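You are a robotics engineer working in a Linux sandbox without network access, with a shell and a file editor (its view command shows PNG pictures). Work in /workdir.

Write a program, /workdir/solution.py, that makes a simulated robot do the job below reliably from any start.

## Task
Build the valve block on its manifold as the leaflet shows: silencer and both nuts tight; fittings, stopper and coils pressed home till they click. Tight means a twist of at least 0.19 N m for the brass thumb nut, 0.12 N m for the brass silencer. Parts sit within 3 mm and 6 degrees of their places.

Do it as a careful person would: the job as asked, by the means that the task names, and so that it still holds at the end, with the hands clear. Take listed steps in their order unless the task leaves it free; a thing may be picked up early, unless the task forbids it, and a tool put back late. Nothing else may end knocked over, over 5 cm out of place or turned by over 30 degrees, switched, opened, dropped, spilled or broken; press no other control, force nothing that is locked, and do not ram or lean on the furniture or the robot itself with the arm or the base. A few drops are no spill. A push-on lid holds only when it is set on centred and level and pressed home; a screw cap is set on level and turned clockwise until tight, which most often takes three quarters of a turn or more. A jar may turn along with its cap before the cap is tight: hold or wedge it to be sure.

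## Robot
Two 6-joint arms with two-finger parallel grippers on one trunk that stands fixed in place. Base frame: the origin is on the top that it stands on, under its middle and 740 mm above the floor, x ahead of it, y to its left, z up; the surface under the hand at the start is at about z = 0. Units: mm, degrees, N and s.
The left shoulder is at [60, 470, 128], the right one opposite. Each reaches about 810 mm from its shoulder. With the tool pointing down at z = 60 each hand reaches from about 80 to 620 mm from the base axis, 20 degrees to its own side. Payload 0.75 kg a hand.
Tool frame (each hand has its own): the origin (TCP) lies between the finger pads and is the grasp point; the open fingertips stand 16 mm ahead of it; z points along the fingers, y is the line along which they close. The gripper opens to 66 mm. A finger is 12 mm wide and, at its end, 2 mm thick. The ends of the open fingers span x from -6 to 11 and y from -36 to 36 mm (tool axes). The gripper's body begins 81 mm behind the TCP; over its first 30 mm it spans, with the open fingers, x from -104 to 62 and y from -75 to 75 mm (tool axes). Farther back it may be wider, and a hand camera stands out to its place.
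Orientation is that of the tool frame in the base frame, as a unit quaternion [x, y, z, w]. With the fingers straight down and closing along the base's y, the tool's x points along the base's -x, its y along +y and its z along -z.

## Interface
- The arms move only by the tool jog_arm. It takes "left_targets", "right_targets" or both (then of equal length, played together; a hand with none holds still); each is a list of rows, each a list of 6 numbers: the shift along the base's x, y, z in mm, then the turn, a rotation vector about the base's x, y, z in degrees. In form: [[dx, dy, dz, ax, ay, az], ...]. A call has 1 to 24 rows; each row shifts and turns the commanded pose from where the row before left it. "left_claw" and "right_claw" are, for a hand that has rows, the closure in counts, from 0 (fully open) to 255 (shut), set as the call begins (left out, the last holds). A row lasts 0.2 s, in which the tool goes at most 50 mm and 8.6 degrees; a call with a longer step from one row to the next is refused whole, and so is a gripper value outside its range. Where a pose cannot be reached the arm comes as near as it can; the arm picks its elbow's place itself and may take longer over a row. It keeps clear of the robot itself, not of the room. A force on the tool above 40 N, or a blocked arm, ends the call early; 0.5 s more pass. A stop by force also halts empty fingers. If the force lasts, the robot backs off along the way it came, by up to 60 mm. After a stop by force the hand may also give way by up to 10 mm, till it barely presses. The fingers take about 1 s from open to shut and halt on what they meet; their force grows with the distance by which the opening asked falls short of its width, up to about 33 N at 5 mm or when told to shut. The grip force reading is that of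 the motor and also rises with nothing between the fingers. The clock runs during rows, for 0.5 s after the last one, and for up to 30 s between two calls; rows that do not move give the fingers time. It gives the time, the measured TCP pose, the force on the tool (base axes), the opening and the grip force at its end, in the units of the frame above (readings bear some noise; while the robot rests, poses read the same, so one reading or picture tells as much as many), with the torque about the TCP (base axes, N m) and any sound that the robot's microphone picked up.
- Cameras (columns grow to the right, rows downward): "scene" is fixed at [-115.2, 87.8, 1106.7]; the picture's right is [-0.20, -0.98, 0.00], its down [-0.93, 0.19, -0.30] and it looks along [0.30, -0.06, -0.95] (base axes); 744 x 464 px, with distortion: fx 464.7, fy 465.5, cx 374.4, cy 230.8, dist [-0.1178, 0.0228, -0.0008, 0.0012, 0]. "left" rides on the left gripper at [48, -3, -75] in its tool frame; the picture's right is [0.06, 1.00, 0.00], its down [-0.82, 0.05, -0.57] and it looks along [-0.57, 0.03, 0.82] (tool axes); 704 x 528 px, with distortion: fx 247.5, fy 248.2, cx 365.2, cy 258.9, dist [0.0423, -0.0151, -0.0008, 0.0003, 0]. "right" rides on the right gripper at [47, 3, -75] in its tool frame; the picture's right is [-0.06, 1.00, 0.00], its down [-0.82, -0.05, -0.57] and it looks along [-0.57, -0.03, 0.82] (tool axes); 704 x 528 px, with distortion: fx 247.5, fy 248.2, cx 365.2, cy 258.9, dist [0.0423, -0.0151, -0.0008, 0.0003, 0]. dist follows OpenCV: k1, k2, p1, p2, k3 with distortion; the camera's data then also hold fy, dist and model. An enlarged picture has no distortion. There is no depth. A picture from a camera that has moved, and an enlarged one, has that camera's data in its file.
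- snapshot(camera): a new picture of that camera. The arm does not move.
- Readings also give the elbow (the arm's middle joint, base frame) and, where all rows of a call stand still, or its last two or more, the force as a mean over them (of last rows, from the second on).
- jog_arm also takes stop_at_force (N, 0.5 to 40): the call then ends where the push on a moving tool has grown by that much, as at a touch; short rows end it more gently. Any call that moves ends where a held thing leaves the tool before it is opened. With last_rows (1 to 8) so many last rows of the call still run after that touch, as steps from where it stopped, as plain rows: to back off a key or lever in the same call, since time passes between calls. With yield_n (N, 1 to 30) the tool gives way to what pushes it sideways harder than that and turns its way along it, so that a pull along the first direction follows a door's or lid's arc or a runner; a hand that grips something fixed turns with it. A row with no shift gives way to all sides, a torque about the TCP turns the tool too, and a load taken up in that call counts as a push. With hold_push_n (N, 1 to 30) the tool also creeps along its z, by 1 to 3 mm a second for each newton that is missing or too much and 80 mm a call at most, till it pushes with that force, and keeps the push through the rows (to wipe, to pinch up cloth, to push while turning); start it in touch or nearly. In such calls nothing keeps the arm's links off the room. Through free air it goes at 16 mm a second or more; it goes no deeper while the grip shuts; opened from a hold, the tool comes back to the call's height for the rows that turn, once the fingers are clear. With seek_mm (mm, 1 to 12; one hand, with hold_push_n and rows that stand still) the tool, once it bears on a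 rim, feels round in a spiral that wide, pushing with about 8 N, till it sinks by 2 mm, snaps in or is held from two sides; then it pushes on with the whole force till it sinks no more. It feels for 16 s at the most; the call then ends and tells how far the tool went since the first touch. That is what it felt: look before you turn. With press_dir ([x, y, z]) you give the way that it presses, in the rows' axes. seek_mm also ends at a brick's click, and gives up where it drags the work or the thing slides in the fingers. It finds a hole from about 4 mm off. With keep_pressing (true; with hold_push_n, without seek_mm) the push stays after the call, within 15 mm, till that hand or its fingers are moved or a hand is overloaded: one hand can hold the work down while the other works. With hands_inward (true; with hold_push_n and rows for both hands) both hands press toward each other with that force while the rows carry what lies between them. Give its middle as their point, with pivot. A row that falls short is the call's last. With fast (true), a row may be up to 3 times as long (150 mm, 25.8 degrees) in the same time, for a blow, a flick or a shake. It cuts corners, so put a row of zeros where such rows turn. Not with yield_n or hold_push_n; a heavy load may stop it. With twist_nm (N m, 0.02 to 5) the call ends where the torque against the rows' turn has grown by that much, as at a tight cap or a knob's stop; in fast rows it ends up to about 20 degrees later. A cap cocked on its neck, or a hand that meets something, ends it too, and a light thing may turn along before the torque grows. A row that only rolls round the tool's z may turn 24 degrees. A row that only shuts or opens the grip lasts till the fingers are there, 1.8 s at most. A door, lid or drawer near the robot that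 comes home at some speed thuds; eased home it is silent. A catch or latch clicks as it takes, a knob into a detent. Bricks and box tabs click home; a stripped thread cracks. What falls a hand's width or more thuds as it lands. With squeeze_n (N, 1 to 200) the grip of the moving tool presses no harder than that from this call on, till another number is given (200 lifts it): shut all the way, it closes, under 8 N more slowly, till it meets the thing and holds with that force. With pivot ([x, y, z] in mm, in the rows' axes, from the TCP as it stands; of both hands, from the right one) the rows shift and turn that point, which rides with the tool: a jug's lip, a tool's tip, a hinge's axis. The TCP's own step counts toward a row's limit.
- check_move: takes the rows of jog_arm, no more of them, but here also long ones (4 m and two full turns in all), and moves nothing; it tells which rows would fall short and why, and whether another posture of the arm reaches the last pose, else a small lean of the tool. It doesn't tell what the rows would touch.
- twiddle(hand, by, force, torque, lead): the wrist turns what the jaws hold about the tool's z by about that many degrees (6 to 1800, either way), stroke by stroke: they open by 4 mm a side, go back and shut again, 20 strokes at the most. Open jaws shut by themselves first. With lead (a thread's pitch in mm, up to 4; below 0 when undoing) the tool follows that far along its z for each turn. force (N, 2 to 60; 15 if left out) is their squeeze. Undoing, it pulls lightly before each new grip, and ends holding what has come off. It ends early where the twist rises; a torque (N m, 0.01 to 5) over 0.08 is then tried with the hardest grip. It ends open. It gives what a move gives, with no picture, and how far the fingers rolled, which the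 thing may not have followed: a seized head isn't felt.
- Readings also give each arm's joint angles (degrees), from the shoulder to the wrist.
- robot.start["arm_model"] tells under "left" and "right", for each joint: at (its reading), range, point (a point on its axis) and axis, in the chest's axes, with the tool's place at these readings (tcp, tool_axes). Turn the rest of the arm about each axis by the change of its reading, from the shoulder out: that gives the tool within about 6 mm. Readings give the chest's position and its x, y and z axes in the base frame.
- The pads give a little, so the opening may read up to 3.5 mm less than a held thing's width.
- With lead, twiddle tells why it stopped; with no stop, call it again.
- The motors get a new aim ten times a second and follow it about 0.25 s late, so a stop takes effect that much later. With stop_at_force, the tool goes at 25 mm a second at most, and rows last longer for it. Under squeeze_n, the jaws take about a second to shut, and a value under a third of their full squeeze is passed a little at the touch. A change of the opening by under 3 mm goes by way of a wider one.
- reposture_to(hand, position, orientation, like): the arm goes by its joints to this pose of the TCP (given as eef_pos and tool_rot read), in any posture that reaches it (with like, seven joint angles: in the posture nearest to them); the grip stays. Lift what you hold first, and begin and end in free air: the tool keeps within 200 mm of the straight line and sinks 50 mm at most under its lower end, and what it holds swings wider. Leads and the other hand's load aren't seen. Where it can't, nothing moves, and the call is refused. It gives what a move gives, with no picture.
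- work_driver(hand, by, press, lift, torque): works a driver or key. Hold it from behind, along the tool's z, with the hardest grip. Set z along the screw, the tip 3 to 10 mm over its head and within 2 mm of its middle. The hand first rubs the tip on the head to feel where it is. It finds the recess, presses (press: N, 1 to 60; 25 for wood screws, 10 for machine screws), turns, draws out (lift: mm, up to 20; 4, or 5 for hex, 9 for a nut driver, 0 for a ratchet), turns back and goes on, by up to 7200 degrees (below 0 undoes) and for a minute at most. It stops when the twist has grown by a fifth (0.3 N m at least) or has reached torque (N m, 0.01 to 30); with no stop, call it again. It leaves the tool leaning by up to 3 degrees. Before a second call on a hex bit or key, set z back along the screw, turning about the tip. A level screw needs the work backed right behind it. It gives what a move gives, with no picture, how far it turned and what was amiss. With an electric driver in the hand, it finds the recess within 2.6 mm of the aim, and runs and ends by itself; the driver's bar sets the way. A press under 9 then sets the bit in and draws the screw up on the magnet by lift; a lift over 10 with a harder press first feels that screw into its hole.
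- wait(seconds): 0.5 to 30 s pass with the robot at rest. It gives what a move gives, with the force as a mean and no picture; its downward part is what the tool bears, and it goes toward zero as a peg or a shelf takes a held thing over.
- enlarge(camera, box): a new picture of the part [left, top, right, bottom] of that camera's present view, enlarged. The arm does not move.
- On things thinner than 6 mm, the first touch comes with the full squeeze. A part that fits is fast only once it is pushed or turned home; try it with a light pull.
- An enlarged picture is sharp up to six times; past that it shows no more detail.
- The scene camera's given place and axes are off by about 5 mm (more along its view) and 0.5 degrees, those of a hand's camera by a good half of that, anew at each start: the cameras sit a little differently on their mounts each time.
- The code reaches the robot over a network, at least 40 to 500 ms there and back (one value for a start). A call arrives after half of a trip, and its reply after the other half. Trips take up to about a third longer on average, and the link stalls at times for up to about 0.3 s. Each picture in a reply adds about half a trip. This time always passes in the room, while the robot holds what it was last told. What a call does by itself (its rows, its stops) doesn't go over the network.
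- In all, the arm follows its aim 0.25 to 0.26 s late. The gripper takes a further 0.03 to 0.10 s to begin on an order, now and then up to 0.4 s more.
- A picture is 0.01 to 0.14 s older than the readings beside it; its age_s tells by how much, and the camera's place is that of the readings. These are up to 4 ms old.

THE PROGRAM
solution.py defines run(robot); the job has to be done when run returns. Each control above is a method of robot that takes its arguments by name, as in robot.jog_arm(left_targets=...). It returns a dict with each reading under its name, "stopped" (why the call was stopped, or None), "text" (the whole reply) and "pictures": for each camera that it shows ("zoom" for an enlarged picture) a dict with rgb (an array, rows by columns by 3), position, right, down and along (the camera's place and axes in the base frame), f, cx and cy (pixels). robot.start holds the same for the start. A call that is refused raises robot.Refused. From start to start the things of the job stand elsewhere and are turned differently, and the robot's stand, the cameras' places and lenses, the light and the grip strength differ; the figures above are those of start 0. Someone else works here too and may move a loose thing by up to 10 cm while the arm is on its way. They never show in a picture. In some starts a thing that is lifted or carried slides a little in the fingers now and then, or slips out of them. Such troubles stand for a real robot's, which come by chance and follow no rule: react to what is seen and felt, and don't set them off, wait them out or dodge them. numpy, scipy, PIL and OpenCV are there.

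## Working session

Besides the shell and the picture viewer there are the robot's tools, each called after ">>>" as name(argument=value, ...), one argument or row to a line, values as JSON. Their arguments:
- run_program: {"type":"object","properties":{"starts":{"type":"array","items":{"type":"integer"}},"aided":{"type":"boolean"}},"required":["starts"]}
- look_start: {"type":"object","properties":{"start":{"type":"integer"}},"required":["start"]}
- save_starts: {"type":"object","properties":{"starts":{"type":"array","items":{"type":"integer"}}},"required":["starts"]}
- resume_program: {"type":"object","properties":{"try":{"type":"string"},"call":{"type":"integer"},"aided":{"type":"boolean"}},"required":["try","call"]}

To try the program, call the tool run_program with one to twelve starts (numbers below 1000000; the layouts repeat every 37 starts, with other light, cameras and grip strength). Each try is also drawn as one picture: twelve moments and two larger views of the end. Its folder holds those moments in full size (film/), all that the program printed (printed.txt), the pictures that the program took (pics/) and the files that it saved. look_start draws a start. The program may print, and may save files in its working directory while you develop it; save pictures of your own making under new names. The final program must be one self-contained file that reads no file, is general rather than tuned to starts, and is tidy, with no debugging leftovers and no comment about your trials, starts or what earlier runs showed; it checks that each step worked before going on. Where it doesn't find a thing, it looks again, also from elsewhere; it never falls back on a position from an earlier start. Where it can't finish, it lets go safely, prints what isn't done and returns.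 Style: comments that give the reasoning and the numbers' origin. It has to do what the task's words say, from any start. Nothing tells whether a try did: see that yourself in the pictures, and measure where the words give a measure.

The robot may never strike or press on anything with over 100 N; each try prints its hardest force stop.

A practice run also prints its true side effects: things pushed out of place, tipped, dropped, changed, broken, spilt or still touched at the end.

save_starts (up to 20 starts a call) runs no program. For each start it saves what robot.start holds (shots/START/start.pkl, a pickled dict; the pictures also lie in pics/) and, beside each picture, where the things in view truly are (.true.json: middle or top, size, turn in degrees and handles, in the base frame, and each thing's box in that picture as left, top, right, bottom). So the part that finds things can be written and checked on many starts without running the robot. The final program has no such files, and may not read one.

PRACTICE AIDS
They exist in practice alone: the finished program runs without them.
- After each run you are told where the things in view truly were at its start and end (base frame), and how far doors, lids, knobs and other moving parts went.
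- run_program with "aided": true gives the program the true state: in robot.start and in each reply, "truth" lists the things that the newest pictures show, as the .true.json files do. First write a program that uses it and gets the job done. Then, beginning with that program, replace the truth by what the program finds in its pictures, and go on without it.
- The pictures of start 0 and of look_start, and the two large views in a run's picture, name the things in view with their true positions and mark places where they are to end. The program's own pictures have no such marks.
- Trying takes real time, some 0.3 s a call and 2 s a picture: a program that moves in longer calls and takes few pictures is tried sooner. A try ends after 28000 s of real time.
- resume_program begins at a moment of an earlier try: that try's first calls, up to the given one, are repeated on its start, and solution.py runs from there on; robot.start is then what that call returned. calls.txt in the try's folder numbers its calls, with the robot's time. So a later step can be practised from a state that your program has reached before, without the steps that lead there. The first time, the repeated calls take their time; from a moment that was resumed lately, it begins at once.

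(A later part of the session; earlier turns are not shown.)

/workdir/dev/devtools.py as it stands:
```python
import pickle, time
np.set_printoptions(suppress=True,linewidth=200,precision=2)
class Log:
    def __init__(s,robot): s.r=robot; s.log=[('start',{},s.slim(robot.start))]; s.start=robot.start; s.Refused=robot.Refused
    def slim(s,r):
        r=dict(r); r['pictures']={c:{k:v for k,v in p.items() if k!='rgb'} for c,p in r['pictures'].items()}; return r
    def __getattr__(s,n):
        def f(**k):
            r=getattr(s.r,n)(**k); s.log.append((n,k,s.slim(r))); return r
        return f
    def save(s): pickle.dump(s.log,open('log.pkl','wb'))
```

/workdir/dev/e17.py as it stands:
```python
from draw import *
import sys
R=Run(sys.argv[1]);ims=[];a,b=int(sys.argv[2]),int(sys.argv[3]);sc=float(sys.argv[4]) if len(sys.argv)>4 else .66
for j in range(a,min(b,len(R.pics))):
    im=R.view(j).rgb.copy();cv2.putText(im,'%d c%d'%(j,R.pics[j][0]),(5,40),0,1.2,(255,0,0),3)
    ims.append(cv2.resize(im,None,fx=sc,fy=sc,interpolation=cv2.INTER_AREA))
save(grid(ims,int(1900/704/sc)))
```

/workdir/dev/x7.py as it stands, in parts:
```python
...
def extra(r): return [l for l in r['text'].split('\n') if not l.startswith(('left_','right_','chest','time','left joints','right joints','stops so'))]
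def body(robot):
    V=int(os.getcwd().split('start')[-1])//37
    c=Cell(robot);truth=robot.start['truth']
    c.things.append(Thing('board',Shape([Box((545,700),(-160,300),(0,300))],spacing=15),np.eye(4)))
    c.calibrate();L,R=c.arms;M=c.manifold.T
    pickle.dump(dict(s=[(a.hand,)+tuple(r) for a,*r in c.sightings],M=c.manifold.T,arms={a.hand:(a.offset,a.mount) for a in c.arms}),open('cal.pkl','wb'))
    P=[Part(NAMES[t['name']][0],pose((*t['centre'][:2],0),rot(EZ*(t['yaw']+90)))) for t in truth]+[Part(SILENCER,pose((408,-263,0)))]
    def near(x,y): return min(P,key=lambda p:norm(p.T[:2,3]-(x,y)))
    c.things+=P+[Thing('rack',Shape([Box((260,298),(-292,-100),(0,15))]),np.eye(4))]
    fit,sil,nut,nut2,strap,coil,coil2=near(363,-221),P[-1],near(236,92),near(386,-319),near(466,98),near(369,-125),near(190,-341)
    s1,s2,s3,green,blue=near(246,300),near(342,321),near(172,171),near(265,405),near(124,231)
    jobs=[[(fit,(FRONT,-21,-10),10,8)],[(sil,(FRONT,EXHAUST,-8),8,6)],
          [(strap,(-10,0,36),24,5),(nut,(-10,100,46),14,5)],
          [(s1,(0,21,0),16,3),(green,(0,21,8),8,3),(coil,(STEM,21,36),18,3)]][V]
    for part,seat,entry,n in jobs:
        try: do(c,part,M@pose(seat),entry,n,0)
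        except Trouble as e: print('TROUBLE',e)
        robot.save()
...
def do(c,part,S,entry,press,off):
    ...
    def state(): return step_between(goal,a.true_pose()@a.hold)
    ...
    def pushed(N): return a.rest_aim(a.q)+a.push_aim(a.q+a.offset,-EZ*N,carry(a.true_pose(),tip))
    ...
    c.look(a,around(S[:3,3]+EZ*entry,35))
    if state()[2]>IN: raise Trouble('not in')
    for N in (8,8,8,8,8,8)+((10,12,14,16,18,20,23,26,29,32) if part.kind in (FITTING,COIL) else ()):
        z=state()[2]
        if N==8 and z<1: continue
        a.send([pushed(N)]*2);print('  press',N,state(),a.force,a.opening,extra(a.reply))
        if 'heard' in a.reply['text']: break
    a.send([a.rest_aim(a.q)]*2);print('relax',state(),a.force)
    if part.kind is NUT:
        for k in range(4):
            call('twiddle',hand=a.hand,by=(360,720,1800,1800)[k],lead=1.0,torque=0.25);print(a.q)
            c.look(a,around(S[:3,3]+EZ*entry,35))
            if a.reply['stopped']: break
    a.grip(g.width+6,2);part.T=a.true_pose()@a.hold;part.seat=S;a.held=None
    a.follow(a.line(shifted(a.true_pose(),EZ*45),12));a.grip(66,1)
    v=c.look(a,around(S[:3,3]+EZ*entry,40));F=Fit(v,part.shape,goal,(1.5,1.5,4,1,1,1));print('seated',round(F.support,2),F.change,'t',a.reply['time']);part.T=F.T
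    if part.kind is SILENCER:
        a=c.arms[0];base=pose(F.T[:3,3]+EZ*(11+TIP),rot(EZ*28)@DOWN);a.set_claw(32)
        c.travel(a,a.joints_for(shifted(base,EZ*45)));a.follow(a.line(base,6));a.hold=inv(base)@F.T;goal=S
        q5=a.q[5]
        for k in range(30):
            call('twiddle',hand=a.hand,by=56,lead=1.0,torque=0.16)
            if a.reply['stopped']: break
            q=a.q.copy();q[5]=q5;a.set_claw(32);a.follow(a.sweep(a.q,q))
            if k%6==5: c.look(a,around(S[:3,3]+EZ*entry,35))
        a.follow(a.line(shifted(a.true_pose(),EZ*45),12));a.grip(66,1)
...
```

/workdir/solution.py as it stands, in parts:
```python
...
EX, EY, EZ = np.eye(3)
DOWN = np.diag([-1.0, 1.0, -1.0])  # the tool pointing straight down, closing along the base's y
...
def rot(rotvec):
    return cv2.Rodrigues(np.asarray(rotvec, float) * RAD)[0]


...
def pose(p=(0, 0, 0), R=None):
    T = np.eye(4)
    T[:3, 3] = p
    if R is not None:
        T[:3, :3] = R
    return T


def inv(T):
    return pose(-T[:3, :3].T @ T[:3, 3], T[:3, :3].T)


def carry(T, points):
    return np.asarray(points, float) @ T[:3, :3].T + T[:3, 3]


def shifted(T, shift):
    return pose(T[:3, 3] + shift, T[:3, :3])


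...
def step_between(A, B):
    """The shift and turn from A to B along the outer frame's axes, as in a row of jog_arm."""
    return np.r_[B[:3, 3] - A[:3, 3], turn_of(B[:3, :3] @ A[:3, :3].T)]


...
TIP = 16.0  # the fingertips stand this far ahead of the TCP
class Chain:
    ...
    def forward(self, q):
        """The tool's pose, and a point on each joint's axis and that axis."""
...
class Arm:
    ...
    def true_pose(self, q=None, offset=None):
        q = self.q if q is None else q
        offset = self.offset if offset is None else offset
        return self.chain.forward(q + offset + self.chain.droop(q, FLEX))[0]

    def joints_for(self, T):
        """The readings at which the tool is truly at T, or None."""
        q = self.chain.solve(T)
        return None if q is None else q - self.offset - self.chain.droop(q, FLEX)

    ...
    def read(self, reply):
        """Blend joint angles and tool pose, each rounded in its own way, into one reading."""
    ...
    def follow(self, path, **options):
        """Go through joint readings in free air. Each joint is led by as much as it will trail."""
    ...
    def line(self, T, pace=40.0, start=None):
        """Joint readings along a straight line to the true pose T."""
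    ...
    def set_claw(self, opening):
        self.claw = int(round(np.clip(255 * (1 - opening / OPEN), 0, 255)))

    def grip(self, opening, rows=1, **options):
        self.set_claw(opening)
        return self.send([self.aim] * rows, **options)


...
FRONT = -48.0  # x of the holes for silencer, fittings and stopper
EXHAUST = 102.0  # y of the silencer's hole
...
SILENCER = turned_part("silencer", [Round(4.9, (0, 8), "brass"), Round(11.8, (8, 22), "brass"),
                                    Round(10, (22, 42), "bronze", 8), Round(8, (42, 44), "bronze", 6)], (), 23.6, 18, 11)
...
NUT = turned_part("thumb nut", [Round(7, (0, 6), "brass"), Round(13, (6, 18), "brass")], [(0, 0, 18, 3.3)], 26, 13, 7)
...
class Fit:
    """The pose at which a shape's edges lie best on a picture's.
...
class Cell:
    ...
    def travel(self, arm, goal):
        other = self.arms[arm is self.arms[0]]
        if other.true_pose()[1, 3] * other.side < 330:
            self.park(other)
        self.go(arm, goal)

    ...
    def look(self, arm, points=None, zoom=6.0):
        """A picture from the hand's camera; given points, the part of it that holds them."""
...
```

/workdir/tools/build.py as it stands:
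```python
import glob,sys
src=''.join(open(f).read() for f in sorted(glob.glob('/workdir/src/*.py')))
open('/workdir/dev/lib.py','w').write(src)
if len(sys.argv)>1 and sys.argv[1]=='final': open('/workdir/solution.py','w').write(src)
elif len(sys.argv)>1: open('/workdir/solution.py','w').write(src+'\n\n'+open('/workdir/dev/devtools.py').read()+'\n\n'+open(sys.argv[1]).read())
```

>>> run_program(
  starts=[0,37,74,111],
  aided=true,
)

```text
start 0: the program ran to its end; ended at 170 s after 109 calls; force stops 0; side effects: none; picture: runs/014_start0/film.png
truly, at the start (base frame, mm): orange seal plate middle [342.0, 321.0, 4.0], turned -27.0 degrees; orange seal plate middle [527.0, 399.0, 4.0], turned -33.0 degrees; orange seal plate middle [172.0, 171.0, 4.0], turned 77.0 degrees; orange seal plate middle [246.0, 300.0, 4.0], turned -36.0 degrees; blue valve middle [124.0, 231.0, 23.0], turned 111.0 degrees; green valve middle [265.0, 405.0, 23.0], turned -155.0 degrees; yellow valve middle [424.0, 358.0, 23.0], turned 132.0 degrees; white blanking block middle [329.0, 397.0, 14.0], turned -141.0 degrees; clamping strap middle [466.0, 98.0, 5.0], turned 66.0 degrees; black coil middle [190.0, -341.0, 13.0], turned 45.0 degrees; black coil middle [477.0, -221.0, 13.0], turned -146.0 degrees; black coil middle [369.0, -125.0, 13.0], turned -56.0 degrees; brass thumb nut middle [386.0, -319.0, 9.0], turned -30.0 degrees; brass thumb nut middle [236.0, 92.0, 9.0], turned -50.0 degrees; blue air fitting middle [363.0, -221.0, 16.0], turned -173.0 degrees; blue air fitting middle [452.0, -160.0, 16.0], turned -175.0 degrees
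truly, at the end (base frame, mm): orange seal plate middle [342.0, 321.0, 4.0], turned -27.0 degrees; orange seal plate middle [527.0, 399.0, 4.0], turned -33.0 degrees; orange seal plate middle [172.0, 171.0, 4.0], turned 77.0 degrees; orange seal plate middle [246.0, 300.0, 4.0], turned -36.0 degrees; blue valve middle [124.0, 231.0, 23.0], turned 111.0 degrees; green valve middle [265.0, 405.0, 23.0], turned -155.0 degrees; yellow valve middle [424.0, 358.0, 23.0], turned 132.0 degrees; white blanking block middle [329.0, 397.0, 14.0], turned -141.0 degrees; clamping strap middle [466.0, 98.0, 5.0], turned 66.0 degrees; black coil middle [190.0, -341.0, 13.0], turned 45.0 degrees; black coil middle [477.0, -221.0, 13.0], turned -146.0 degrees; black coil middle [369.0, -125.0, 13.0], turned -56.0 degrees; brass thumb nut middle [386.0, -319.0, 9.0], turned -30.0 degrees; brass thumb nut middle [236.0, 92.0, 9.0], turned -50.0 degrees; blue air fitting middle [313.0, 59.0, 32.0], turned -128.0 degrees; blue air fitting middle [452.0, -160.0, 16.0], turned -175.0 degrees
== fitting right lean -5 w 15 call 35
in hand 0.78 [ 0.41 -1.13 -0.67 -0.11 -0.14 -0.01] 13.3
manifold 0.82 [ 0.95  0.08  0.01  0.03 -0.45 -0.06]
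T0 hover [-0.07 -0.33 12.06] drop [-0.23  0.13  9.08] push [ 0.36 -1.58  3.69 -0.6   0.81 -0.34] t 91
     leash 2.0 [0. 0.] END [ 0.36 -1.58  3.69 -0.6   0.81 -0.34] []
T1 hover [ 0.27 -1.66  7.18] drop [ 0.69 -1.2   6.87] push [ 0.28 -1.89  3.72 -0.53  0.49  0.07] t 97
     leash 2.0 [0. 0.] END [ 0.28 -1.89  3.72 -0.53  0.49  0.07] []
T2 hover [ 0.75 -1.15  8.73] drop [ 0.74 -1.55  7.67] push [ 0.19 -1.84  4.13 -0.17  0.85  0.01] t 107
     leash 2.0 [0. 0.] END [ 0.19 -1.84  4.13 -0.17  0.85  0.01] []
   in hand 0.55 [-0.04  0.05 -0.32 -0.28 -2.73  0.04]
T3 hover [-0.35  1.13  9.77] drop [-0.28  0.81  9.69] push [-0.06  0.3   9.3   0.29  0.77  0.01] t 117
    (0.2 -1.2|-0.0 -2.4 6.7) (0.7 1.1|0.6 -1.5 0.1) leash 2.7 [0.07 0.93] END [ 0.64 -1.46  0.09 -0.64  0.89 -0.01] ['heard: snap']
T4 hover [0.64 0.61 9.94] drop [0.48 0.49 9.74] push [0.52 0.34 9.56 0.49 1.07 0.13] t 130
    (-0.7 -0.5|-0.0 -2.1 5.7) (-0.7 1.3|0.0 -1.4 1.0) leash 3.3 [-0.36  1.08] END [ 0.03 -1.39  0.95  0.35  1.96 -0.25] []
T5 hover [0.29 0.52 9.71] drop [0.54 0.86 9.53] push [ 0.62  0.79  9.37  0.29  0.36 -0.17] t 140
    (-0.2 -0.5|-0.0 -2.1 6.8) (-0.7 1.4|0.5 -1.2 -0.1) leash 2.8 [-0.35  1.05] END [ 0.5  -1.21 -0.08  0.07  1.37 -0.62] ['heard: snap']
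   in hand 0.56 [-0.09  0.06 -0.35  0.08 -1.76 -0.01]
T6 hover [ 0.65 -1.33  2.89] drop [ 0.27 -1.43  2.23] push [ 0.46 -1.02 -0.09  0.2   0.93 -0.3 ] t 153
     leash 2.0 [0. 0.] END [ 0.46 -1.02 -0.09  0.2   0.93 -0.3 ] ['heard: snap']
T7 hover [ 0.38 -0.69  8.84] drop [ 0.69 -1.46  6.58] push [ 0.08 -1.56  3.1   0.21  1.25 -0.23] t 163
     leash 2.0 [0. 0.] END [ 0.08 -1.56  3.1   0.21  1.25 -0.23] []
  press 8 [ 0.1  -1.44  1.2   0.21  1.26 -0.24] [0.6 3.4 4.3] 13.1 []
  press 8 [ 0.57 -0.85 -0.23  0.4   1.17 -0.27] [ 5.6 11.6  7.4] 13.1 ['heard: snap']
relax [ 0.56 -0.85 -0.23  0.4   1.16 -0.23] [2.6 8.  1.9]
seated 0.85 [ 0.61 -0.05 -0.47  0.17  0.2  -0.  ] t 170.3

start 37: the program ran to its end; ended at 259 s after 114 calls; force stops 0; side effects: none; picture: runs/014_start37/film.png
truly, at the start (base frame, mm): orange seal plate middle [342.0, 321.0, 4.0], turned -27.0 degrees; orange seal plate middle [527.0, 399.0, 4.0], turned -33.0 degrees; orange seal plate middle [172.0, 171.0, 4.0], turned 77.0 degrees; orange seal plate middle [246.0, 301.0, 4.0], turned -36.0 degrees; blue valve middle [124.0, 231.0, 23.0], turned 111.0 degrees; green valve middle [265.0, 405.0, 23.0], turned -155.0 degrees; yellow valve middle [424.0, 358.0, 23.0], turned 132.0 degrees; white blanking block middle [329.0, 397.0, 14.0], turned -141.0 degrees; clamping strap middle [466.0, 98.0, 5.0], turned 66.0 degrees; black coil middle [190.0, -341.0, 13.0], turned 45.0 degrees; black coil middle [477.0, -221.0, 13.0], turned -146.0 degrees; black coil middle [369.0, -124.0, 13.0], turned -56.0 degrees; brass thumb nut middle [386.0, -319.0, 9.0], turned -30.0 degrees; brass thumb nut middle [236.0, 92.0, 9.0], turned -50.0 degrees; blue air fitting middle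 [363.0, -221.0, 16.0], turned -173.0 degrees; blue air fitting middle [452.0, -159.0, 16.0], turned -175.0 degrees
truly, at the end (base frame, mm): orange seal plate middle [342.0, 321.0, 4.0], turned -27.0 degrees; orange seal plate middle [527.0, 399.0, 4.0], turned -33.0 degrees; orange seal plate middle [172.0, 171.0, 4.0], turned 77.0 degrees; orange seal plate middle [246.0, 301.0, 4.0], turned -36.0 degrees; blue valve middle [124.0, 231.0, 23.0], turned 111.0 degrees; green valve middle [265.0, 405.0, 23.0], turned -155.0 degrees; yellow valve middle [424.0, 358.0, 23.0], turned 132.0 degrees; white blanking block middle [329.0, 397.0, 14.0], turned -141.0 degrees; clamping strap middle [466.0, 98.0, 5.0], turned 66.0 degrees; black coil middle [190.0, -341.0, 13.0], turned 45.0 degrees; black coil middle [477.0, -221.0, 13.0], turned -146.0 degrees; black coil middle [369.0, -124.0, 13.0], turned -56.0 degrees; brass thumb nut middle [386.0, -319.0, 9.0], turned -30.0 degrees; brass thumb nut middle [236.0, 92.0, 9.0], turned -50.0 degrees; blue air fitting middle [363.0, -221.0, 16.0], turned -173.0 degrees; blue air fitting middle [452.0, -159.0, 16.0], turned -175.0 degrees
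call 35
in hand 0.83 [-0.44  0.44 -0.03  0.16 -0.09 -0.27] 22.5
manifold 0.61 [ 1.4  -0.33 -0.69 -0.01 -0.09 -0.02]
T0 hover [ 0.83  0.05 11.37] drop [-0.11  0.17  4.94] push [-0.15  0.14  4.94 -0.73  0.76 -0.2 ] t 100
    (0.9 -0.9|-0.0 -0.1 4.8) leash 2.6 [ 0.23 -0.2 ] END [-0.02 -0.13  4.77 -1.25  0.17 -0.1 ] []
T1 hover [ 0.1  -0.08  4.61] drop [ 0.2  -0.03  4.65] push [ 0.08 -0.11  4.63 -0.63 -0.31  0.38] t 112
     leash 2.0 [0. 0.] END [ 0.08 -0.11  4.63 -0.63 -0.31  0.38] []
T2 hover [-0.16 -0.38  4.51] drop [-0.16 -0.38  4.51] push [-0.17 -0.52  4.48 -0.66 -0.02  0.26] t 118
     leash 2.0 [0. 0.] END [-0.17 -0.52  4.48 -0.66 -0.02  0.26] []
   in hand 0.74 [-0.66  0.03  0.38 -0.14 -1.    0.2 ]
T3 hover [-0.23 -0.43  4.48] drop [-0.17 -0.45  4.57] push [-0.33 -0.62  4.56 -0.82  0.19  0.02] t 125
     leash 2.0 [0. 0.] END [-0.33 -0.62  4.56 -0.82  0.19  0.02] []
T4 hover [-0.3  -0.73  4.74] drop [-0.28 -0.69  4.76] push [-0.37 -0.78  4.8  -0.51  0.14 -0.1 ] t 133
    (0.2 0.6|-0.3 -0.8 4.7) leash 2.8 [0.13 0.36] END [-0.32 -0.84  4.67 -0.65  0.13 -0.05] []
T5 hover [-0.44 -0.97  5.04] drop [-0.35 -0.98  4.98] push [-0.5  -1.    5.   -0.24  0.21 -0.4 ] t 144
    (0.5 1.3|-0.4 -0.7 4.9) (0.2 0.6|-0.3 -0.8 4.9) (0.3 0.6|-0.3 -0.7 4.9) (0.3 0.7|-0.2 -0.6 4.9) (0.4 0.8|-0.1 -0.7 5.1) (0.2 0.8|-0.0 -0.1 4.7) leash 6.0 [0.77 2.  ] END [-0.03 -0.05  4.73  1.5   0.05 -0.82] []
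  press 8 [-0.18  0.07  4.64  1.57  0.01 -0.77] [ 3.7 10.1  3.7] 22.8 []
  press 8 [-0.15  0.1   4.65  1.57 -0.01 -0.77] [4.  9.  3.1] 22.8 []
  press 8 [-0.19  0.06  4.72  1.38 -0.05 -0.67] [-0.8 -3.   1.9] 22.8 []
  press 8 [-0.22  0.01  4.71  1.37 -0.   -0.69] [2.2 4.2 4.5] 22.8 []
  press 8 [-0.26 -0.05  4.62  1.34  0.01 -0.69] [0.8 5.1 4.9] 22.8 []
  press 8 [-0.11 -0.01  4.72  1.33 -0.04 -0.67] [ 0.4 -2.3  2.9] 22.8 []
relax [-0.11 -0.01  4.63  1.33 -0.03 -0.67] [-0.9 -1.1 -0.9]
seated 0.78 [ 0.15  0.14  4.06  0.25 -0.1   0.  ] t 163.9
  twiddle 8.0s [ 0.36 -0.15  1.24  0.32  0.28 18.88] [ 0.5 -0.7 -0.3] 37.1 ['fingers rolled: 56.0', 'strokes: 1']
  twiddle 7.9s [-0.37  0.12  1.23  0.49  0.25 19.35] [ 0.  -1.1 -0.7] 37.2 ['fingers rolled: 56.0', 'strokes: 1']
  twiddle 7.6s [-0.37  0.25  1.13  0.58  0.17 19.4 ] [-1.7  1.9 -1.1] 36.8 ['fingers rolled: 56.0', 'strokes: 1']
  twiddle 45.5s [ 3.09  0.9  -0.76 -1.95  3.13 -5.59] [ 5.7 -0.1  4.9] 32.6 ['fingers rolled: 24.0', 'strokes: 1', 'stopped: the grip shut on nothing']
seated 0.64 [-0.38  0.1   3.88 -0.28  0.14 -0.  ] t 258.3

start 74: the program ran to its end; ended at 419 s after 168 calls; force stops 0; side effects: none; picture: runs/014_start74/film.png
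truly, at the start (base frame, mm): orange seal plate middle [342.0, 321.0, 4.0], turned -27.0 degrees; orange seal plate middle [527.0, 399.0, 4.0], turned -33.0 degrees; orange seal plate middle [172.0, 171.0, 4.0], turned 77.0 degrees; orange seal plate middle [246.0, 301.0, 4.0], turned -36.0 degrees; blue valve middle [124.0, 231.0, 23.0], turned 111.0 degrees; green valve middle [265.0, 405.0, 23.0], turned -155.0 degrees; yellow valve middle [424.0, 358.0, 23.0], turned 132.0 degrees; white blanking block middle [329.0, 397.0, 14.0], turned -141.0 degrees; clamping strap middle [466.0, 98.0, 5.0], turned 66.0 degrees; black coil middle [190.0, -341.0, 13.0], turned 45.0 degrees; black coil middle [477.0, -221.0, 13.0], turned -146.0 degrees; black coil middle [369.0, -124.0, 13.0], turned -56.0 degrees; brass thumb nut middle [386.0, -319.0, 9.0], turned -30.0 degrees; brass thumb nut middle [236.0, 92.0, 9.0], turned -50.0 degrees; blue air fitting middle [363.0, -221.0, 16.0], turned -173.0 degrees; blue air fitting middle [452.0, -159.0, 16.0], turned -175.0 degrees
truly, at the end (base frame, mm): orange seal plate middle [342.0, 321.0, 4.0], turned -27.0 degrees; orange seal plate middle [527.0, 399.0, 4.0], turned -33.0 degrees; orange seal plate middle [172.0, 171.0, 4.0], turned 77.0 degrees; orange seal plate middle [246.0, 301.0, 4.0], turned -36.0 degrees; blue valve middle [124.0, 231.0, 23.0], turned 111.0 degrees; green valve middle [265.0, 405.0, 23.0], turned -155.0 degrees; yellow valve middle [424.0, 358.0, 23.0], turned 132.0 degrees; white blanking block middle [329.0, 397.0, 14.0], turned -141.0 degrees; clamping strap middle [348.0, 80.0, 67.0], turned 90.0 degrees; black coil middle [190.0, -341.0, 13.0], turned 45.0 degrees; black coil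 middle [369.0, -124.0, 13.0], turned -56.0 degrees; brass thumb nut middle [386.0, -319.0, 9.0], turned -30.0 degrees; brass thumb nut middle [349.0, 180.0, 86.0], turned -157.0 degrees; blue air fitting middle [363.0, -221.0, 16.0], turned -173.0 degrees; blue air fitting middle [452.0, -159.0, 16.0], turned -175.0 degrees; blue air fitting middle [432.0, -206.0, 16.0], turned -110.0 degrees
02] [ 2.4 -2.3  2.3] 17.5 []
relax [-1.03 -1.11 16.17  1.19 -1.    0.03] [ 1.6 -3.3 -1.6]
seated 0.94 [ 1.75 -0.01 -0.3  -0.11  0.06 -0.31] t 183.7
== thumb nut left lean 0 w 26 call 102
in hand 0.94 [-0.33  1.53 -0.23  0.3   0.27 -0.06] 24.2
manifold 0.7 [-0.29  0.28  0.15 -0.16 -0.08  0.08]
T0 hover [ 1.03  1.12 17.67] drop [ 1.59  1.79 14.71] push [ 1.68  1.7  14.71  0.9   0.15 -0.09] t 207
    (-0.8 -0.8|1.7 1.7 14.6) (-0.8 -0.7|0.6 0.7 14.6) (-0.2 -0.5|-1.8 -0.3 11.4) (0.7 -0.3|-1.6 -0.5 6.9) leash 5.6 [-0.01 -1.  ] END [-1.62 -0.49  6.94 -0.54  2.13  0.23] []
T1 hover [ 0.92 -0.53 15.08] drop [ 1.38 -1.   14.98] push [ 1.47 -1.   14.98 -0.01 -0.12 -0.26] t 224
    (-0.6 0.4|-0.4 1.1 14.8) (0.0 -1.3|-0.0 0.3 14.8) (-0.3 -1.2|-0.0 0.1 14.8) (-0.3 -1.4|0.3 -0.6 14.7) (-1.1 -0.0|-1.9 0.3 13.3) (-0.1 -1.5|-1.4 -0.5 7.0) leash 4.1 [ 0.25 -1.43] END [-1.4  -0.47  7.05 -0.91  1.7   0.79] []
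T2 hover [-0.01 -0.14 14.77] drop [-0.91 -0.22 10.91] push [-1.52 -0.18  8.62  0.69  0.8  -0.14] t 243
     leash 2.0 [0. 0.] END [-1.52 -0.18  8.62  0.69  0.8  -0.14] []
   in hand 0.76 [ 0.21  0.01  0.28 -1.68 -0.36 -0.03]
T3 hover [ 0.   -0.06 15.67] drop [ 0.84 -0.45 15.01] push [ 0.88 -0.41 14.97  0.15 -0.14 -0.22] t 251
    (-0.5 0.2|-1.5 0.4 14.2) (0.9 0.9|-1.0 0.2 10.6) (1.5 0.7|-1.0 0.0 7.9) leash 3.7 [1.34 0.28] END [-0.97  0.04  7.94  1.31 -0.35 -1.01] []
T4 hover [-0.19  0.12 14.76] drop [-1.11  0.23  9.84] push [-1.44 -0.05  7.01  0.87  0.84 -0.18] t 262
     leash 2.0 [0. 0.] END [-1.44 -0.05  7.01  0.87  0.84 -0.18] []
  press 8 [-1.44 -0.05  7.01  0.88  0.83 -0.12] [ 2.8 -2.7  7.6] 24.2 []
  press 8 [-1.41 -0.09  6.99  0.85  0.81 -0.12] [0.  0.7 4.6] 24.2 []
  press 8 [-1.44 -0.05  7.01  0.88  0.83 -0.12] [-1.   0.9  5.3] 24.2 []
  press 8 [-1.44 -0.05  7.01  0.88  0.83 -0.12] [-1.1  0.7  4.7] 24.2 []
  press 8 [-1.44 -0.05  7.01  0.88  0.83 -0.12] [-0.4  1.   5.8] 24.2 []
  press 8 [-1.44 -0.05  7.01  0.88  0.83 -0.12] [-1.1  0.2  5.9] 24.2 []
relax [-1.66  0.18  7.4   1.04  0.97 -0.13] [-4.8  4.4 -2. ]
  twiddle 68.0s [  -4.64   -1.06   -4.16   -0.36    4.47 -172.9 ] [ 0.4 -0.9  2.3] 65.7 ['fingers rolled: 267.0', 'strokes: 6']
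[-46.   -62.95  84.55   1.75  70.45 175.24]
  twiddle 75.5s [ -1.52   0.12 -21.84   2.94   4.08 -94.78] [-2.4  2.8 -0.8] 66.2 ['fingers rolled: 180.0', 'strokes: 4', 'stopped: the twist at the wrist rose to the torque asked for']
[-46.14 -61.46  85.97   3.32  68.36  96.33]
seated 0.89 [-0.6  -1.34  5.14  0.35  0.02  0.  ] t 418.6

start 111: the program ran to its end; ended at 257 s after 157 calls; force stops 0; side effects: none; picture: runs/014_start111/film.png
truly, at the start (base frame, mm): orange seal plate middle [342.0, 321.0, 4.0], turned -27.0 degrees; orange seal plate middle [527.0, 399.0, 4.0], turned -33.0 degrees; orange seal plate middle [172.0, 171.0, 4.0], turned 77.0 degrees; orange seal plate middle [246.0, 301.0, 4.0], turned -36.0 degrees; blue valve middle [124.0, 231.0, 23.0], turned 111.0 degrees; green valve middle [265.0, 405.0, 23.0], turned -155.0 degrees; yellow valve middle [424.0, 358.0, 23.0], turned 132.0 degrees; white blanking block middle [329.0, 397.0, 14.0], turned -141.0 degrees; clamping strap middle [466.0, 98.0, 5.0], turned 66.0 degrees; black coil middle [190.0, -341.0, 13.0], turned 45.0 degrees; black coil middle [477.0, -221.0, 13.0], turned -146.0 degrees; black coil middle [369.0, -124.0, 13.0], turned -56.0 degrees; brass thumb nut middle [386.0, -319.0, 9.0], turned -30.0 degrees; brass thumb nut middle [236.0, 92.0, 9.0], turned -50.0 degrees; blue air fitting middle [363.0, -221.0, 16.0], turned -173.0 degrees; blue air fitting middle [452.0, -159.0, 16.0], turned -175.0 degrees
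truly, at the end (base frame, mm): orange seal plate middle [342.0, 321.0, 4.0], turned -27.0 degrees; orange seal plate middle [527.0, 399.0, 4.0], turned -33.0 degrees; orange seal plate middle [172.0, 171.0, 4.0], turned 77.0 degrees; orange seal plate middle [361.0, 101.0, 30.0], turned 90.0 degrees; blue valve middle [124.0, 231.0, 23.0], turned 111.0 degrees; green valve middle [361.0, 101.0, 57.0], turned -90.0 degrees; yellow valve middle [424.0, 358.0, 23.0], turned 132.0 degrees; white blanking block middle [329.0, 397.0, 14.0], turned -141.0 degrees; clamping strap middle [466.0, 98.0, 5.0], turned 66.0 degrees; black coil middle [190.0, -341.0, 13.0], turned 45.0 degrees; black coil middle [477.0, -221.0, 13.0], turned -146.0 degrees; black coil middle [377.0, 101.0, 76.0], turned -71.0 degrees; brass thumb nut middle [386.0, -319.0, 9.0], turned -30.0 degrees; brass thumb nut middle [236.0, 92.0, 9.0], turned -50.0 degrees; blue air fitting middle [363.0, -221.0, 16.0], turned -173.0 degrees; blue air fitting middle [452.0, -159.0, 16.0], turned -175.0 degrees
] t 171
     leash 2.0 [0. 0.] END [-0.67  0.51  1.05  0.54  0.61 -0.05] []
relax [-0.65  0.39  0.97  0.55  0.62 -0.05] [-1.7  1.7 -1.1]
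seated 0.81 [ 0.36  0.45 -1.89 -0.16  0.83 -0.17] t 176.7
== coil left lean -25 w 22 call 101
in hand 0.65 [-0.57  0.1  -1.04  0.4   5.11 -0.46] 20.7
manifold 0.78 [ 0.41  0.37  0.18  0.02 -0.11 -0.  ]
T0 hover [ 0.13  1.41 20.3 ] drop [-0.77  2.46 17.63] push [-1.3   4.25 17.58  0.43  0.64 -0.31] t 201
    (0.0 1.0|-1.5 3.3 17.3) (-0.2 0.0|-1.4 2.3 17.4) (0.5 -0.6|-1.2 -1.0 17.6) (0.8 0.4|-1.0 6.4 12.4) leash 4.0 [ 1.59 -2.  ] END [-1.05  6.43 12.39  0.04 -0.36 -0.15] []
T1 hover [ 0.13 -1.68 22.14] drop [-0.32 -0.86 17.26] push [-1.49  4.58 13.63  0.76  1.32  0.47] t 217
    (-0.2 1.3|-1.1 5.7 12.1) leash 4.2 [ 0.24 -1.08] END [-1.12  5.67 12.11  0.56  1.68  0.64] []
T2 hover [ 0.49  0.94 20.17] drop [ 0.88  0.54 18.1 ] push [ 0.69  2.   17.75 -0.27  0.46  0.24] t 229
    (-0.7 -1.2|-0.9 0.9 17.2) (0.9 -0.9|-0.5 -0.4 17.1) (0.7 0.4|-0.9 5.7 11.0) leash 2.8 [ 0.8  -1.97] END [-0.88  5.71 11.02 -0.3   1.1   0.87] []
  press 8 [-1.45  6.2  10.4  -0.13  1.26  0.89] [ 0.9 -2.2  3.9] 20.7 []
  press 8 [-1.48  6.33 10.29 -0.13  1.26  0.89] [ 4.5 -6.2  5. ] 20.7 []
  press 8 [-1.57  6.42 10.19 -0.11  1.27  0.89] [ 4.6 -5.6  4.7] 20.7 []
  press 8 [-1.58  6.52 10.   -0.11  1.3   0.94] [ 5.4 -5.7  4.9] 20.7 []
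  press 8 [-1.67  6.7   9.9  -0.08  1.31  0.95] [ 6.8 -8.6  4.6] 20.7 []
  press 8 [-1.38  6.95  9.9  -0.12  1.32  1.02] [ 7.5 -7.2  5.8] 20.7 []
  press 10 [-1.57  7.35  9.66 -0.05  1.36  1.02] [ 6.5 -6.4  6.1] 20.7 []
  press 12 [-1.76  8.04  9.06  0.12  1.34  1.29] [ 8.5 -9.3  9.5] 20.7 []
  press 14 [-2.41  9.14  8.32  0.34  1.58  1.59] [ 7.3 -8.3 10.5] 20.7 []
  press 16 [-2.81  9.86  7.7   0.48  1.73  1.79] [  9.8 -10.9  11.9] 20.7 []
  press 18 [-3.43 10.81  7.04  0.6   1.91  2.02] [ 9.  -9.7 14.6] 20.6 []
  press 20 [-3.57 11.87  6.6   0.77  2.06  2.15] [ 10.2 -11.2  14.3] 20.6 []
  press 23 [-21.65  34.65 -26.52   6.1    6.54   2.68] [-0.2  1.7 -1.6] 0.1 ['stopped in row 2 (left hand): the held thing left the tool; the commanded pose is now the measured one']
  press 26 [-25.54  38.09 -30.57   6.8    7.45   2.8 ] [ 5.  -6.9 19. ] 0.1 []
  press 29 [-25.62  38.14 -30.67   6.69   7.61   2.98] [ 7.7 -9.1 18.2] 0.1 []
  press 32 [-25.64  38.19 -30.65   6.43   7.97   3.38] [ 7.2 -9.4 20.3] 0.1 []
relax [-25.7   37.24 -30.38   6.19   8.2    3.57] [-1.3  2.3  0.8]
seated 0.52 [ 0.99 -0.05  1.43  0.25  0.36  0.  ] t 256.8
```

```bash
cd /workdir && head -24 runs/014_start74/printed.txt | cut -c1-420; echo; head -32 runs/014_start111/printed.txt | cut -c1-330; cd dev; python3 e17.py 014_start111 22 30 .66; cp /tmp/m.png /tmp/m1.png;  python3 e17.py 014_start74 16 28 .6
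```

```text
== strap left lean 0 w 18 call 35
in hand 0.97 [-0.66  3.1  -0.59 -0.   -0.1  -0.42] 17.5
manifold 0.94 [0.38 0.28 0.05 0.02 0.08 0.03]
T0 hover [ 0.59  0.84 27.16] drop [ 0.64  1.28 23.99] push [ 0.62  1.28 23.9   0.37  0.4   0.25] t 107
    (-0.4 -1.0|0.8 -0.3 23.3) (-0.6 -0.0|-0.6 -0.5 22.9) (-0.0 0.9|-1.0 -0.6 22.8) (-0.1 0.6|-2.2 -0.9 18.6) (0.7 1.0|-0.8 -0.8 13.1) leash 5.9 [0.83 1.16] END [-0.84 -0.78 13.15  0.88 -0.24  0.09] []
T1 hover [-0.65 -0.77 20.32] drop [-1.22 -0.76 19.18] push [-2.08 -0.68 14.08  1.45  0.68  0.18] t 125
     leash 2.0 [0. 0.] END [-2.08 -0.68 14.08  1.45  0.68  0.18] []
T2 hover [-1.48 -0.77 21.9 ] drop [-1.51 -0.73 21.94] push [-1.78 -1.09 19.76  1.02 -0.46 -0.03] t 136
    (1.1 0.9|-1.0 -0.7 17.4) (1.1 0.6|-0.7 -0.7 16.7) (1.1 1.1|-0.6 -0.7 16.7) (0.5 0.3|-0.9 -0.6 15.3) leash 6.0 [1.74 1.42] END [-0.91 -0.61 15.27  3.44 -3.71 -0.3 ] []
   in hand 0.98 [ 0.2  -0.08  0.02 -0.06 -2.76 -0.04]
T3 hover [-1.42 -0.72 24.67] drop [-2.8  -1.05 23.22] push [-3.15 -0.86 20.23  0.54 -0.03 -0.24] t 154
    (0.3 -0.2|-2.3 -0.5 17.3) (1.1 0.2|-1.0 -0.7 15.9) leash 4.4 [1.19 0.3 ] END [-1.03 -0.69 15.91  0.95 -1.41 -0.23] []
T4 hover [-0.8  -0.14 24.9 ] drop [-1.49 -0.24 24.18] push [-2.11 -0.34 20.34  0.57  0.01 -0.03] t 168
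    (1.3 0.3|-1.3 -0.2 18.0) (1.2 0.3|-0.4 -0.6 16.2) leash 4.2 [1.06 0.35] END [-0.45 -0.59 16.21  1.27 -1.28 -0.08] []
  press 8 [-0.87 -0.57 15.42  1.25 -1.11 -0.04] [ 1.6 -4.4  2.2] 17.5 []
  press 8 [-1.07 -0.67 15.05  1.21 -1.02 -0.03] [-0.3 -0.5  1.4] 17.5 []
  press 8 [-1.19 -0.72 14.85  1.2  -1.02 -0.03] [ 0.9 -0.6  0.8] 17.5 []
  press 8 [-1.38 -0.81 14.39  1.23 -0.99 -0.05] [-1.9  2.9  0.6] 17.5 []
  press 8 [-1.52 -0.77 14.2   1.25 -0.95 -0.02] [ 1.7 -3.2  2.5] 17.5 []
  press 8 [-1.52 -0.77 14.02  1.26 -0.95 -0.02] [ 2.4 -2.3  2.3] 17.5 []
relax [-1.03 -1.11 16.17  1.19 -1.    0.03] [ 1.6 -3.3 -1.6]
seated 0.94 [ 1.75 -0.01 -0.3  -0.11  0.06 -0.31] t 183.7
== thumb nut left lean 0 w 26 call 102
in hand 0.94 [-0.33  1.53 -0.23  0.3   0.27 -0.06] 24.2

== seal left lean 0 w 22 call 35
in hand 0.97 [-0.48  0.47 -0.25  0.6  -0.47  1.01] 20.8
manifold 0.8 [-0.03  0.27  0.93 -0.03  0.02  0.07]
T0 hover [ 0.61 -0.39 19.32] drop [ 0.22 -0.44 14.13] push [-0.26  0.62 10.4   0.75  0.68 -0.18] t 104
     leash 2.0 [0. 0.] END [-0.26  0.62 10.4   0.75  0.68 -0.18] []
T1 hover [ 0.21 -0.03 14.93] drop [-0.46  0.6  11.22] push [-0.39  0.57  7.72  0.9   0.82 -0.19] t 112
     leash 2.0 [0. 0.] END [-0.39  0.57  7.72  0.9   0.82 -0.19] []
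T2 hover [ 0.85  0.31 13.84] drop [ 0.66  0.45 13.04] push [-0.47  0.53  9.54  0.44  0.41 -0.25] t 119
     leash 2.0 [0. 0.] END [-0.47  0.53  9.54  0.44  0.41 -0.25] []
  press 8 [-0.35  0.51  7.02  0.64  0.58 -0.24] [ 0.2 -0.3  2.2] 20.8 []
  press 8 [-0.36  0.71  5.93  0.6   0.54 -0.23] [ 2.4 -2.7  3.4] 20.8 []
  press 8 [-0.48  0.64  5.22  0.55  0.5  -0.24] [ 2.7 -1.9  4.5] 20.8 []
  press 8 [-0.47  0.63  4.99  0.57  0.51 -0.24] [ 1.4 -2.   3. ] 20.8 []
  press 8 [-0.45  0.6   4.78  0.55  0.5  -0.24] [ 1.2 -2.2  4. ] 20.8 []
  press 8 [-0.27  0.58  3.73  0.57  0.45 -0.26] [ 2.5 -0.8  3.1] 20.8 []
relax [-0.26  0.56  3.69  0.58  0.46 -0.26] [-3.3  2.7 -3.6]
seated 0.9 [ 0.03 -0.27 -1.33 -0.29 -0.59 -0.09] t 131.5
== green valve left lean 0 w 22 call 71
in hand 0.71 [0.11 0.32 4.69 0.52 3.48 0.42] 21.0
manifold 0.83 [0.23 0.35 0.85 0.07 0.05 0.09]
T0 hover [ 0.64 -0.24  9.36] drop [0.26 0.12 4.88] push [-0.47  0.48  2.66  0.29  0.29 -0.04] t 153
     leash 2.0 [0. 0.] END [-0.47  0.48  2.66  0.29  0.29 -0.04] []
T1 hover [0.26 0.11 5.39] drop [0.24 0.17 4.47] push [-0.37  0.52  1.35  0.08  0.16  0.06] t 164
     leash 2.0 [0. 0.] END [-0.37  0.52  1.35  0.08  0.16  0.06] []
T2 hover [-0.13  0.7   7.39] drop [-0.19  0.31  4.62] push [-0.67  0.51  1.05  0.54  0.61 -0.05] t 171
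     leash 2.0 [0. 0.] END [-0.67  0.51  1.05  0.54  0.61 -0.05] []
relax [-0.65  0.39  0.97  0.55  0.62 -0.05] [-1.7  1.7 -1.1]
seated 0.81 [ 0.36  0.45 -1.89 -0.16  0.83 -0.17] t 176.7
== coil left lean -25 w 22 call 101
in hand 0.65 [-0.57  0.1  -1.04  0.4   5.11 -0.46] 20.7
manifold 0.78 [ 0.41  0.37  0.18  0.02 -0.11 -0.  ]
T0 hover [ 0.13  1.41 20.3 ] drop [-0.77  2.46 17.63] push [-1.3   4.25 17.58  0.43  0.64 -0.31] t 201
```

View /tmp/m1.png

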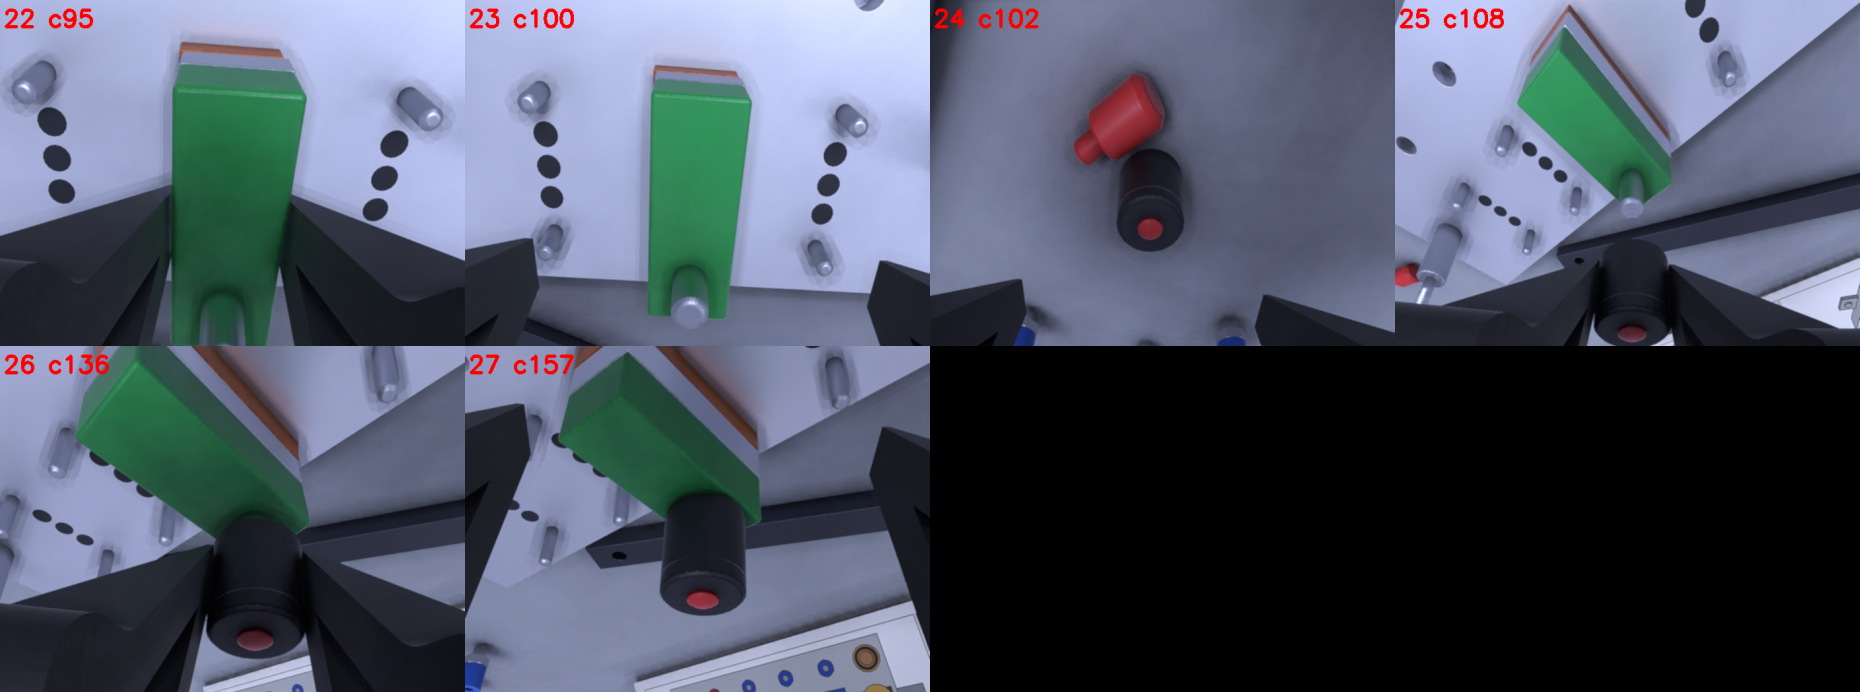

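View /tmp/m.png

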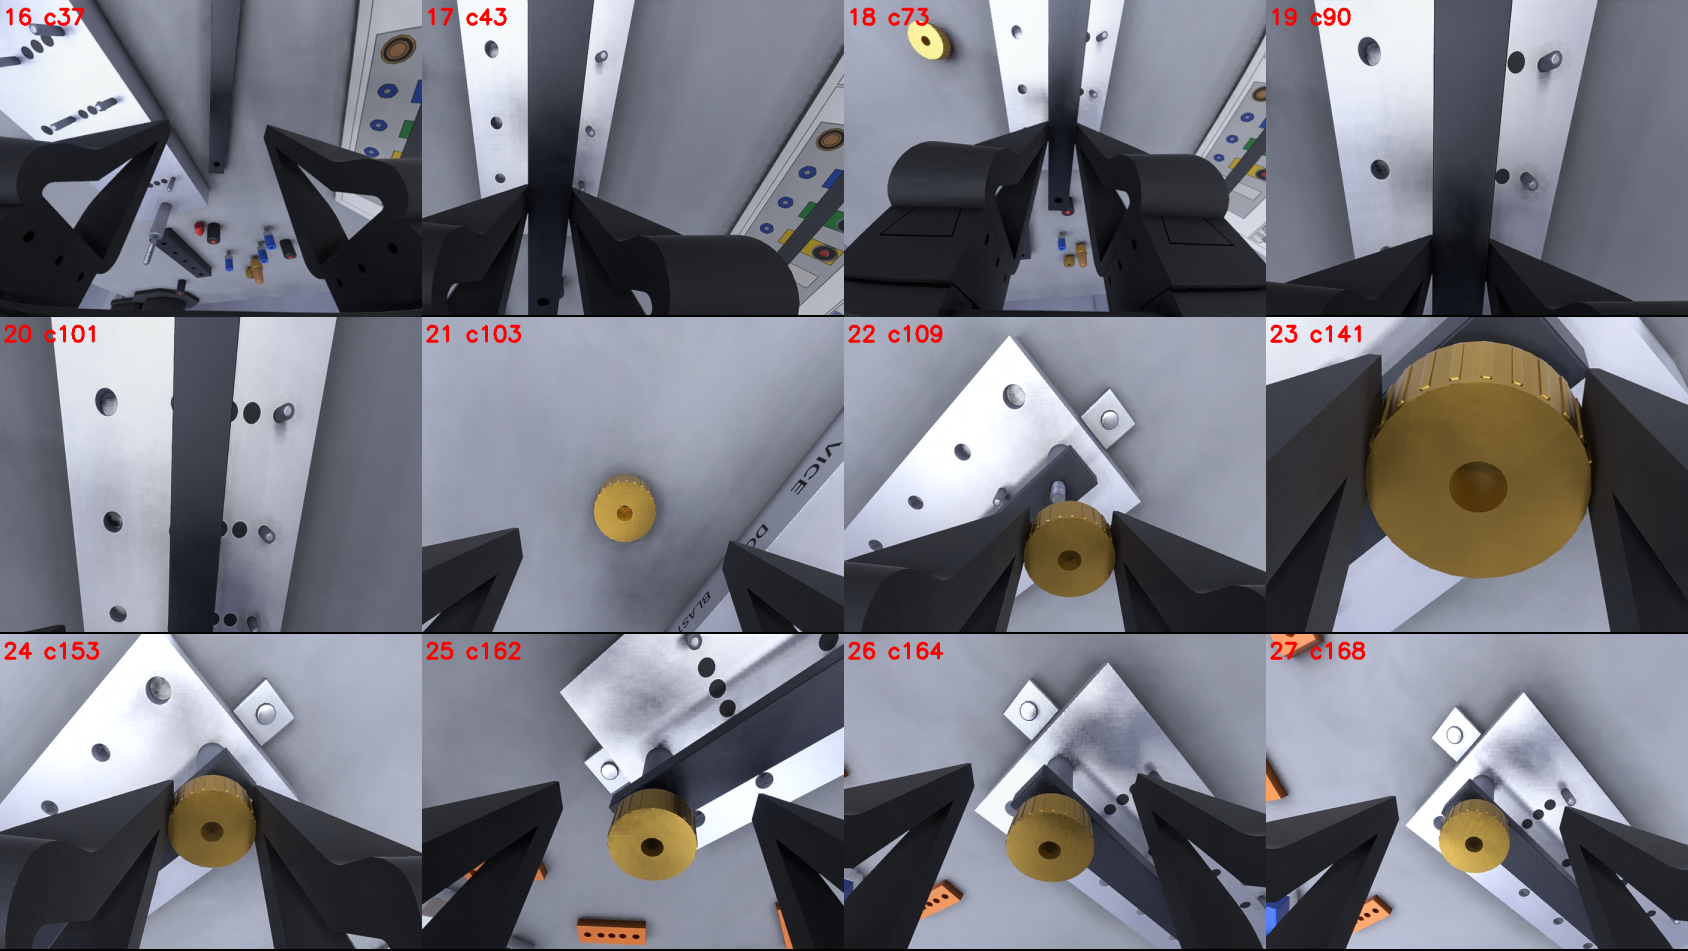

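```bash
cd /workdir
python3 - <<'E'
s=open('/workdir/dev/x7.py').read()
a=s.index("    jobs=[[");b=s.index("    for part,seat,entry,n in jobs")
s=s[:a]+'''    global SQ
    SQ=(200,10)[V%2]
    jobs=[[(sil,(FRONT,EXHAUST,-8),8,1)],[(strap,(-10,0,36),24,1),(nut,(-10,100,46),14,1)]][V//2]
'''+s[b:]
a=s.index("    if part.kind is NUT:\n        for k in range(4)");b=s.index("    a.grip(g.width+6,2)")
s=s[:a]+s[b:]
s=s[:s.index("    if part.kind is SILENCER:\n        a=c.arms[0]")]+'''    if part.kind in (SILENCER,NUT):
        a=c.arms[0];h=a.hand;sil=part.kind is SILENCER
        base=pose(F.T[:3,3]+EZ*((12 if sil else 7)+TIP),rot(EZ*28)@DOWN);w=23.6 if sil else 26;a.set_claw(w+8)
        q=a.joints_for(base)
        if not sil: q[5]=-160;base=a.true_pose(q)
        c.travel(a,a.joints_for(shifted(base,EZ*45)));a.follow(a.line(base,6));a.hold=inv(base)@F.T;goal=S
        home=a.aim.copy();span=56 if sil else 320;hi=0
        def roll(d,pace=23,**k):
            n=int(abs(d)/pace)+1;z=a.chain.forward(a.aim)[0][:3,2];a.aim=a.aim+np.r_[np.zeros(5),d]
            a.read(robot.jog_arm(**{h+'_targets':[[0,0,0,*(z*d/n)]]*n+[[0]*6]*2,h+'_claw':a.claw},**k))
            tq=a.torque@a.chain.forward(a.q)[0][:3,2]
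            return '%.2f/%.2f%s'%(a.aim[5]-a.q[5],tq,extra(a.reply) or '')
        def see():
            v=c.look(a,carry(S,part.shape.corners*1.6));F=Fit(v,part.shape,part.T,(1,1,1.5,.5,.5,.01));part.T=F.T;return '%.2f'%F.support,step_between(S,F.T)[:3]
        for k in range(36 if sil else 11):
            t0=a.reply['time'];a.grip(0,1,squeeze_n=SQ);o=(a.opening,a.reply[h+'_grip_force'])
            r=[roll(span/(1 if sil else 4)) for _ in range(1 if sil else 4)];st=state()[:3]
            a.grip(w+8,1);back=roll(-span)
            print(k,o,*r,'back',back,st,*(see() if not sil or k%3==0 else ()),'%.1fs'%(a.reply['time']-t0))
            if k%(3 if not sil else 14)==2: a.follow(a.line(shifted(base,EZ*(part.T[2,3]-F.T[2,3]-1.5)),2))
            hi+=abs(float(r[-1].split('/')[0]))>.75
            if hi>=2: break
        print('fine');a.grip(0,1,squeeze_n=200)
        print(*[roll(1.5) for _ in range(14)]);print(*[roll(8) for _ in range(4)]);print(*[roll(-.5) for _ in range(3)])
        a.grip(w+8,1);print(see())
        a.follow(a.line(shifted(a.true_pose(),EZ*45),12));a.grip(66,1);print(see())
'''
open('/workdir/dev/x8.py','w').write(s)
E
python3 tools/build.py dev/x8.py && python3 -c "import ast;ast.parse(open('/workdir/solution.py').read())"
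```

```text
(no output)
```

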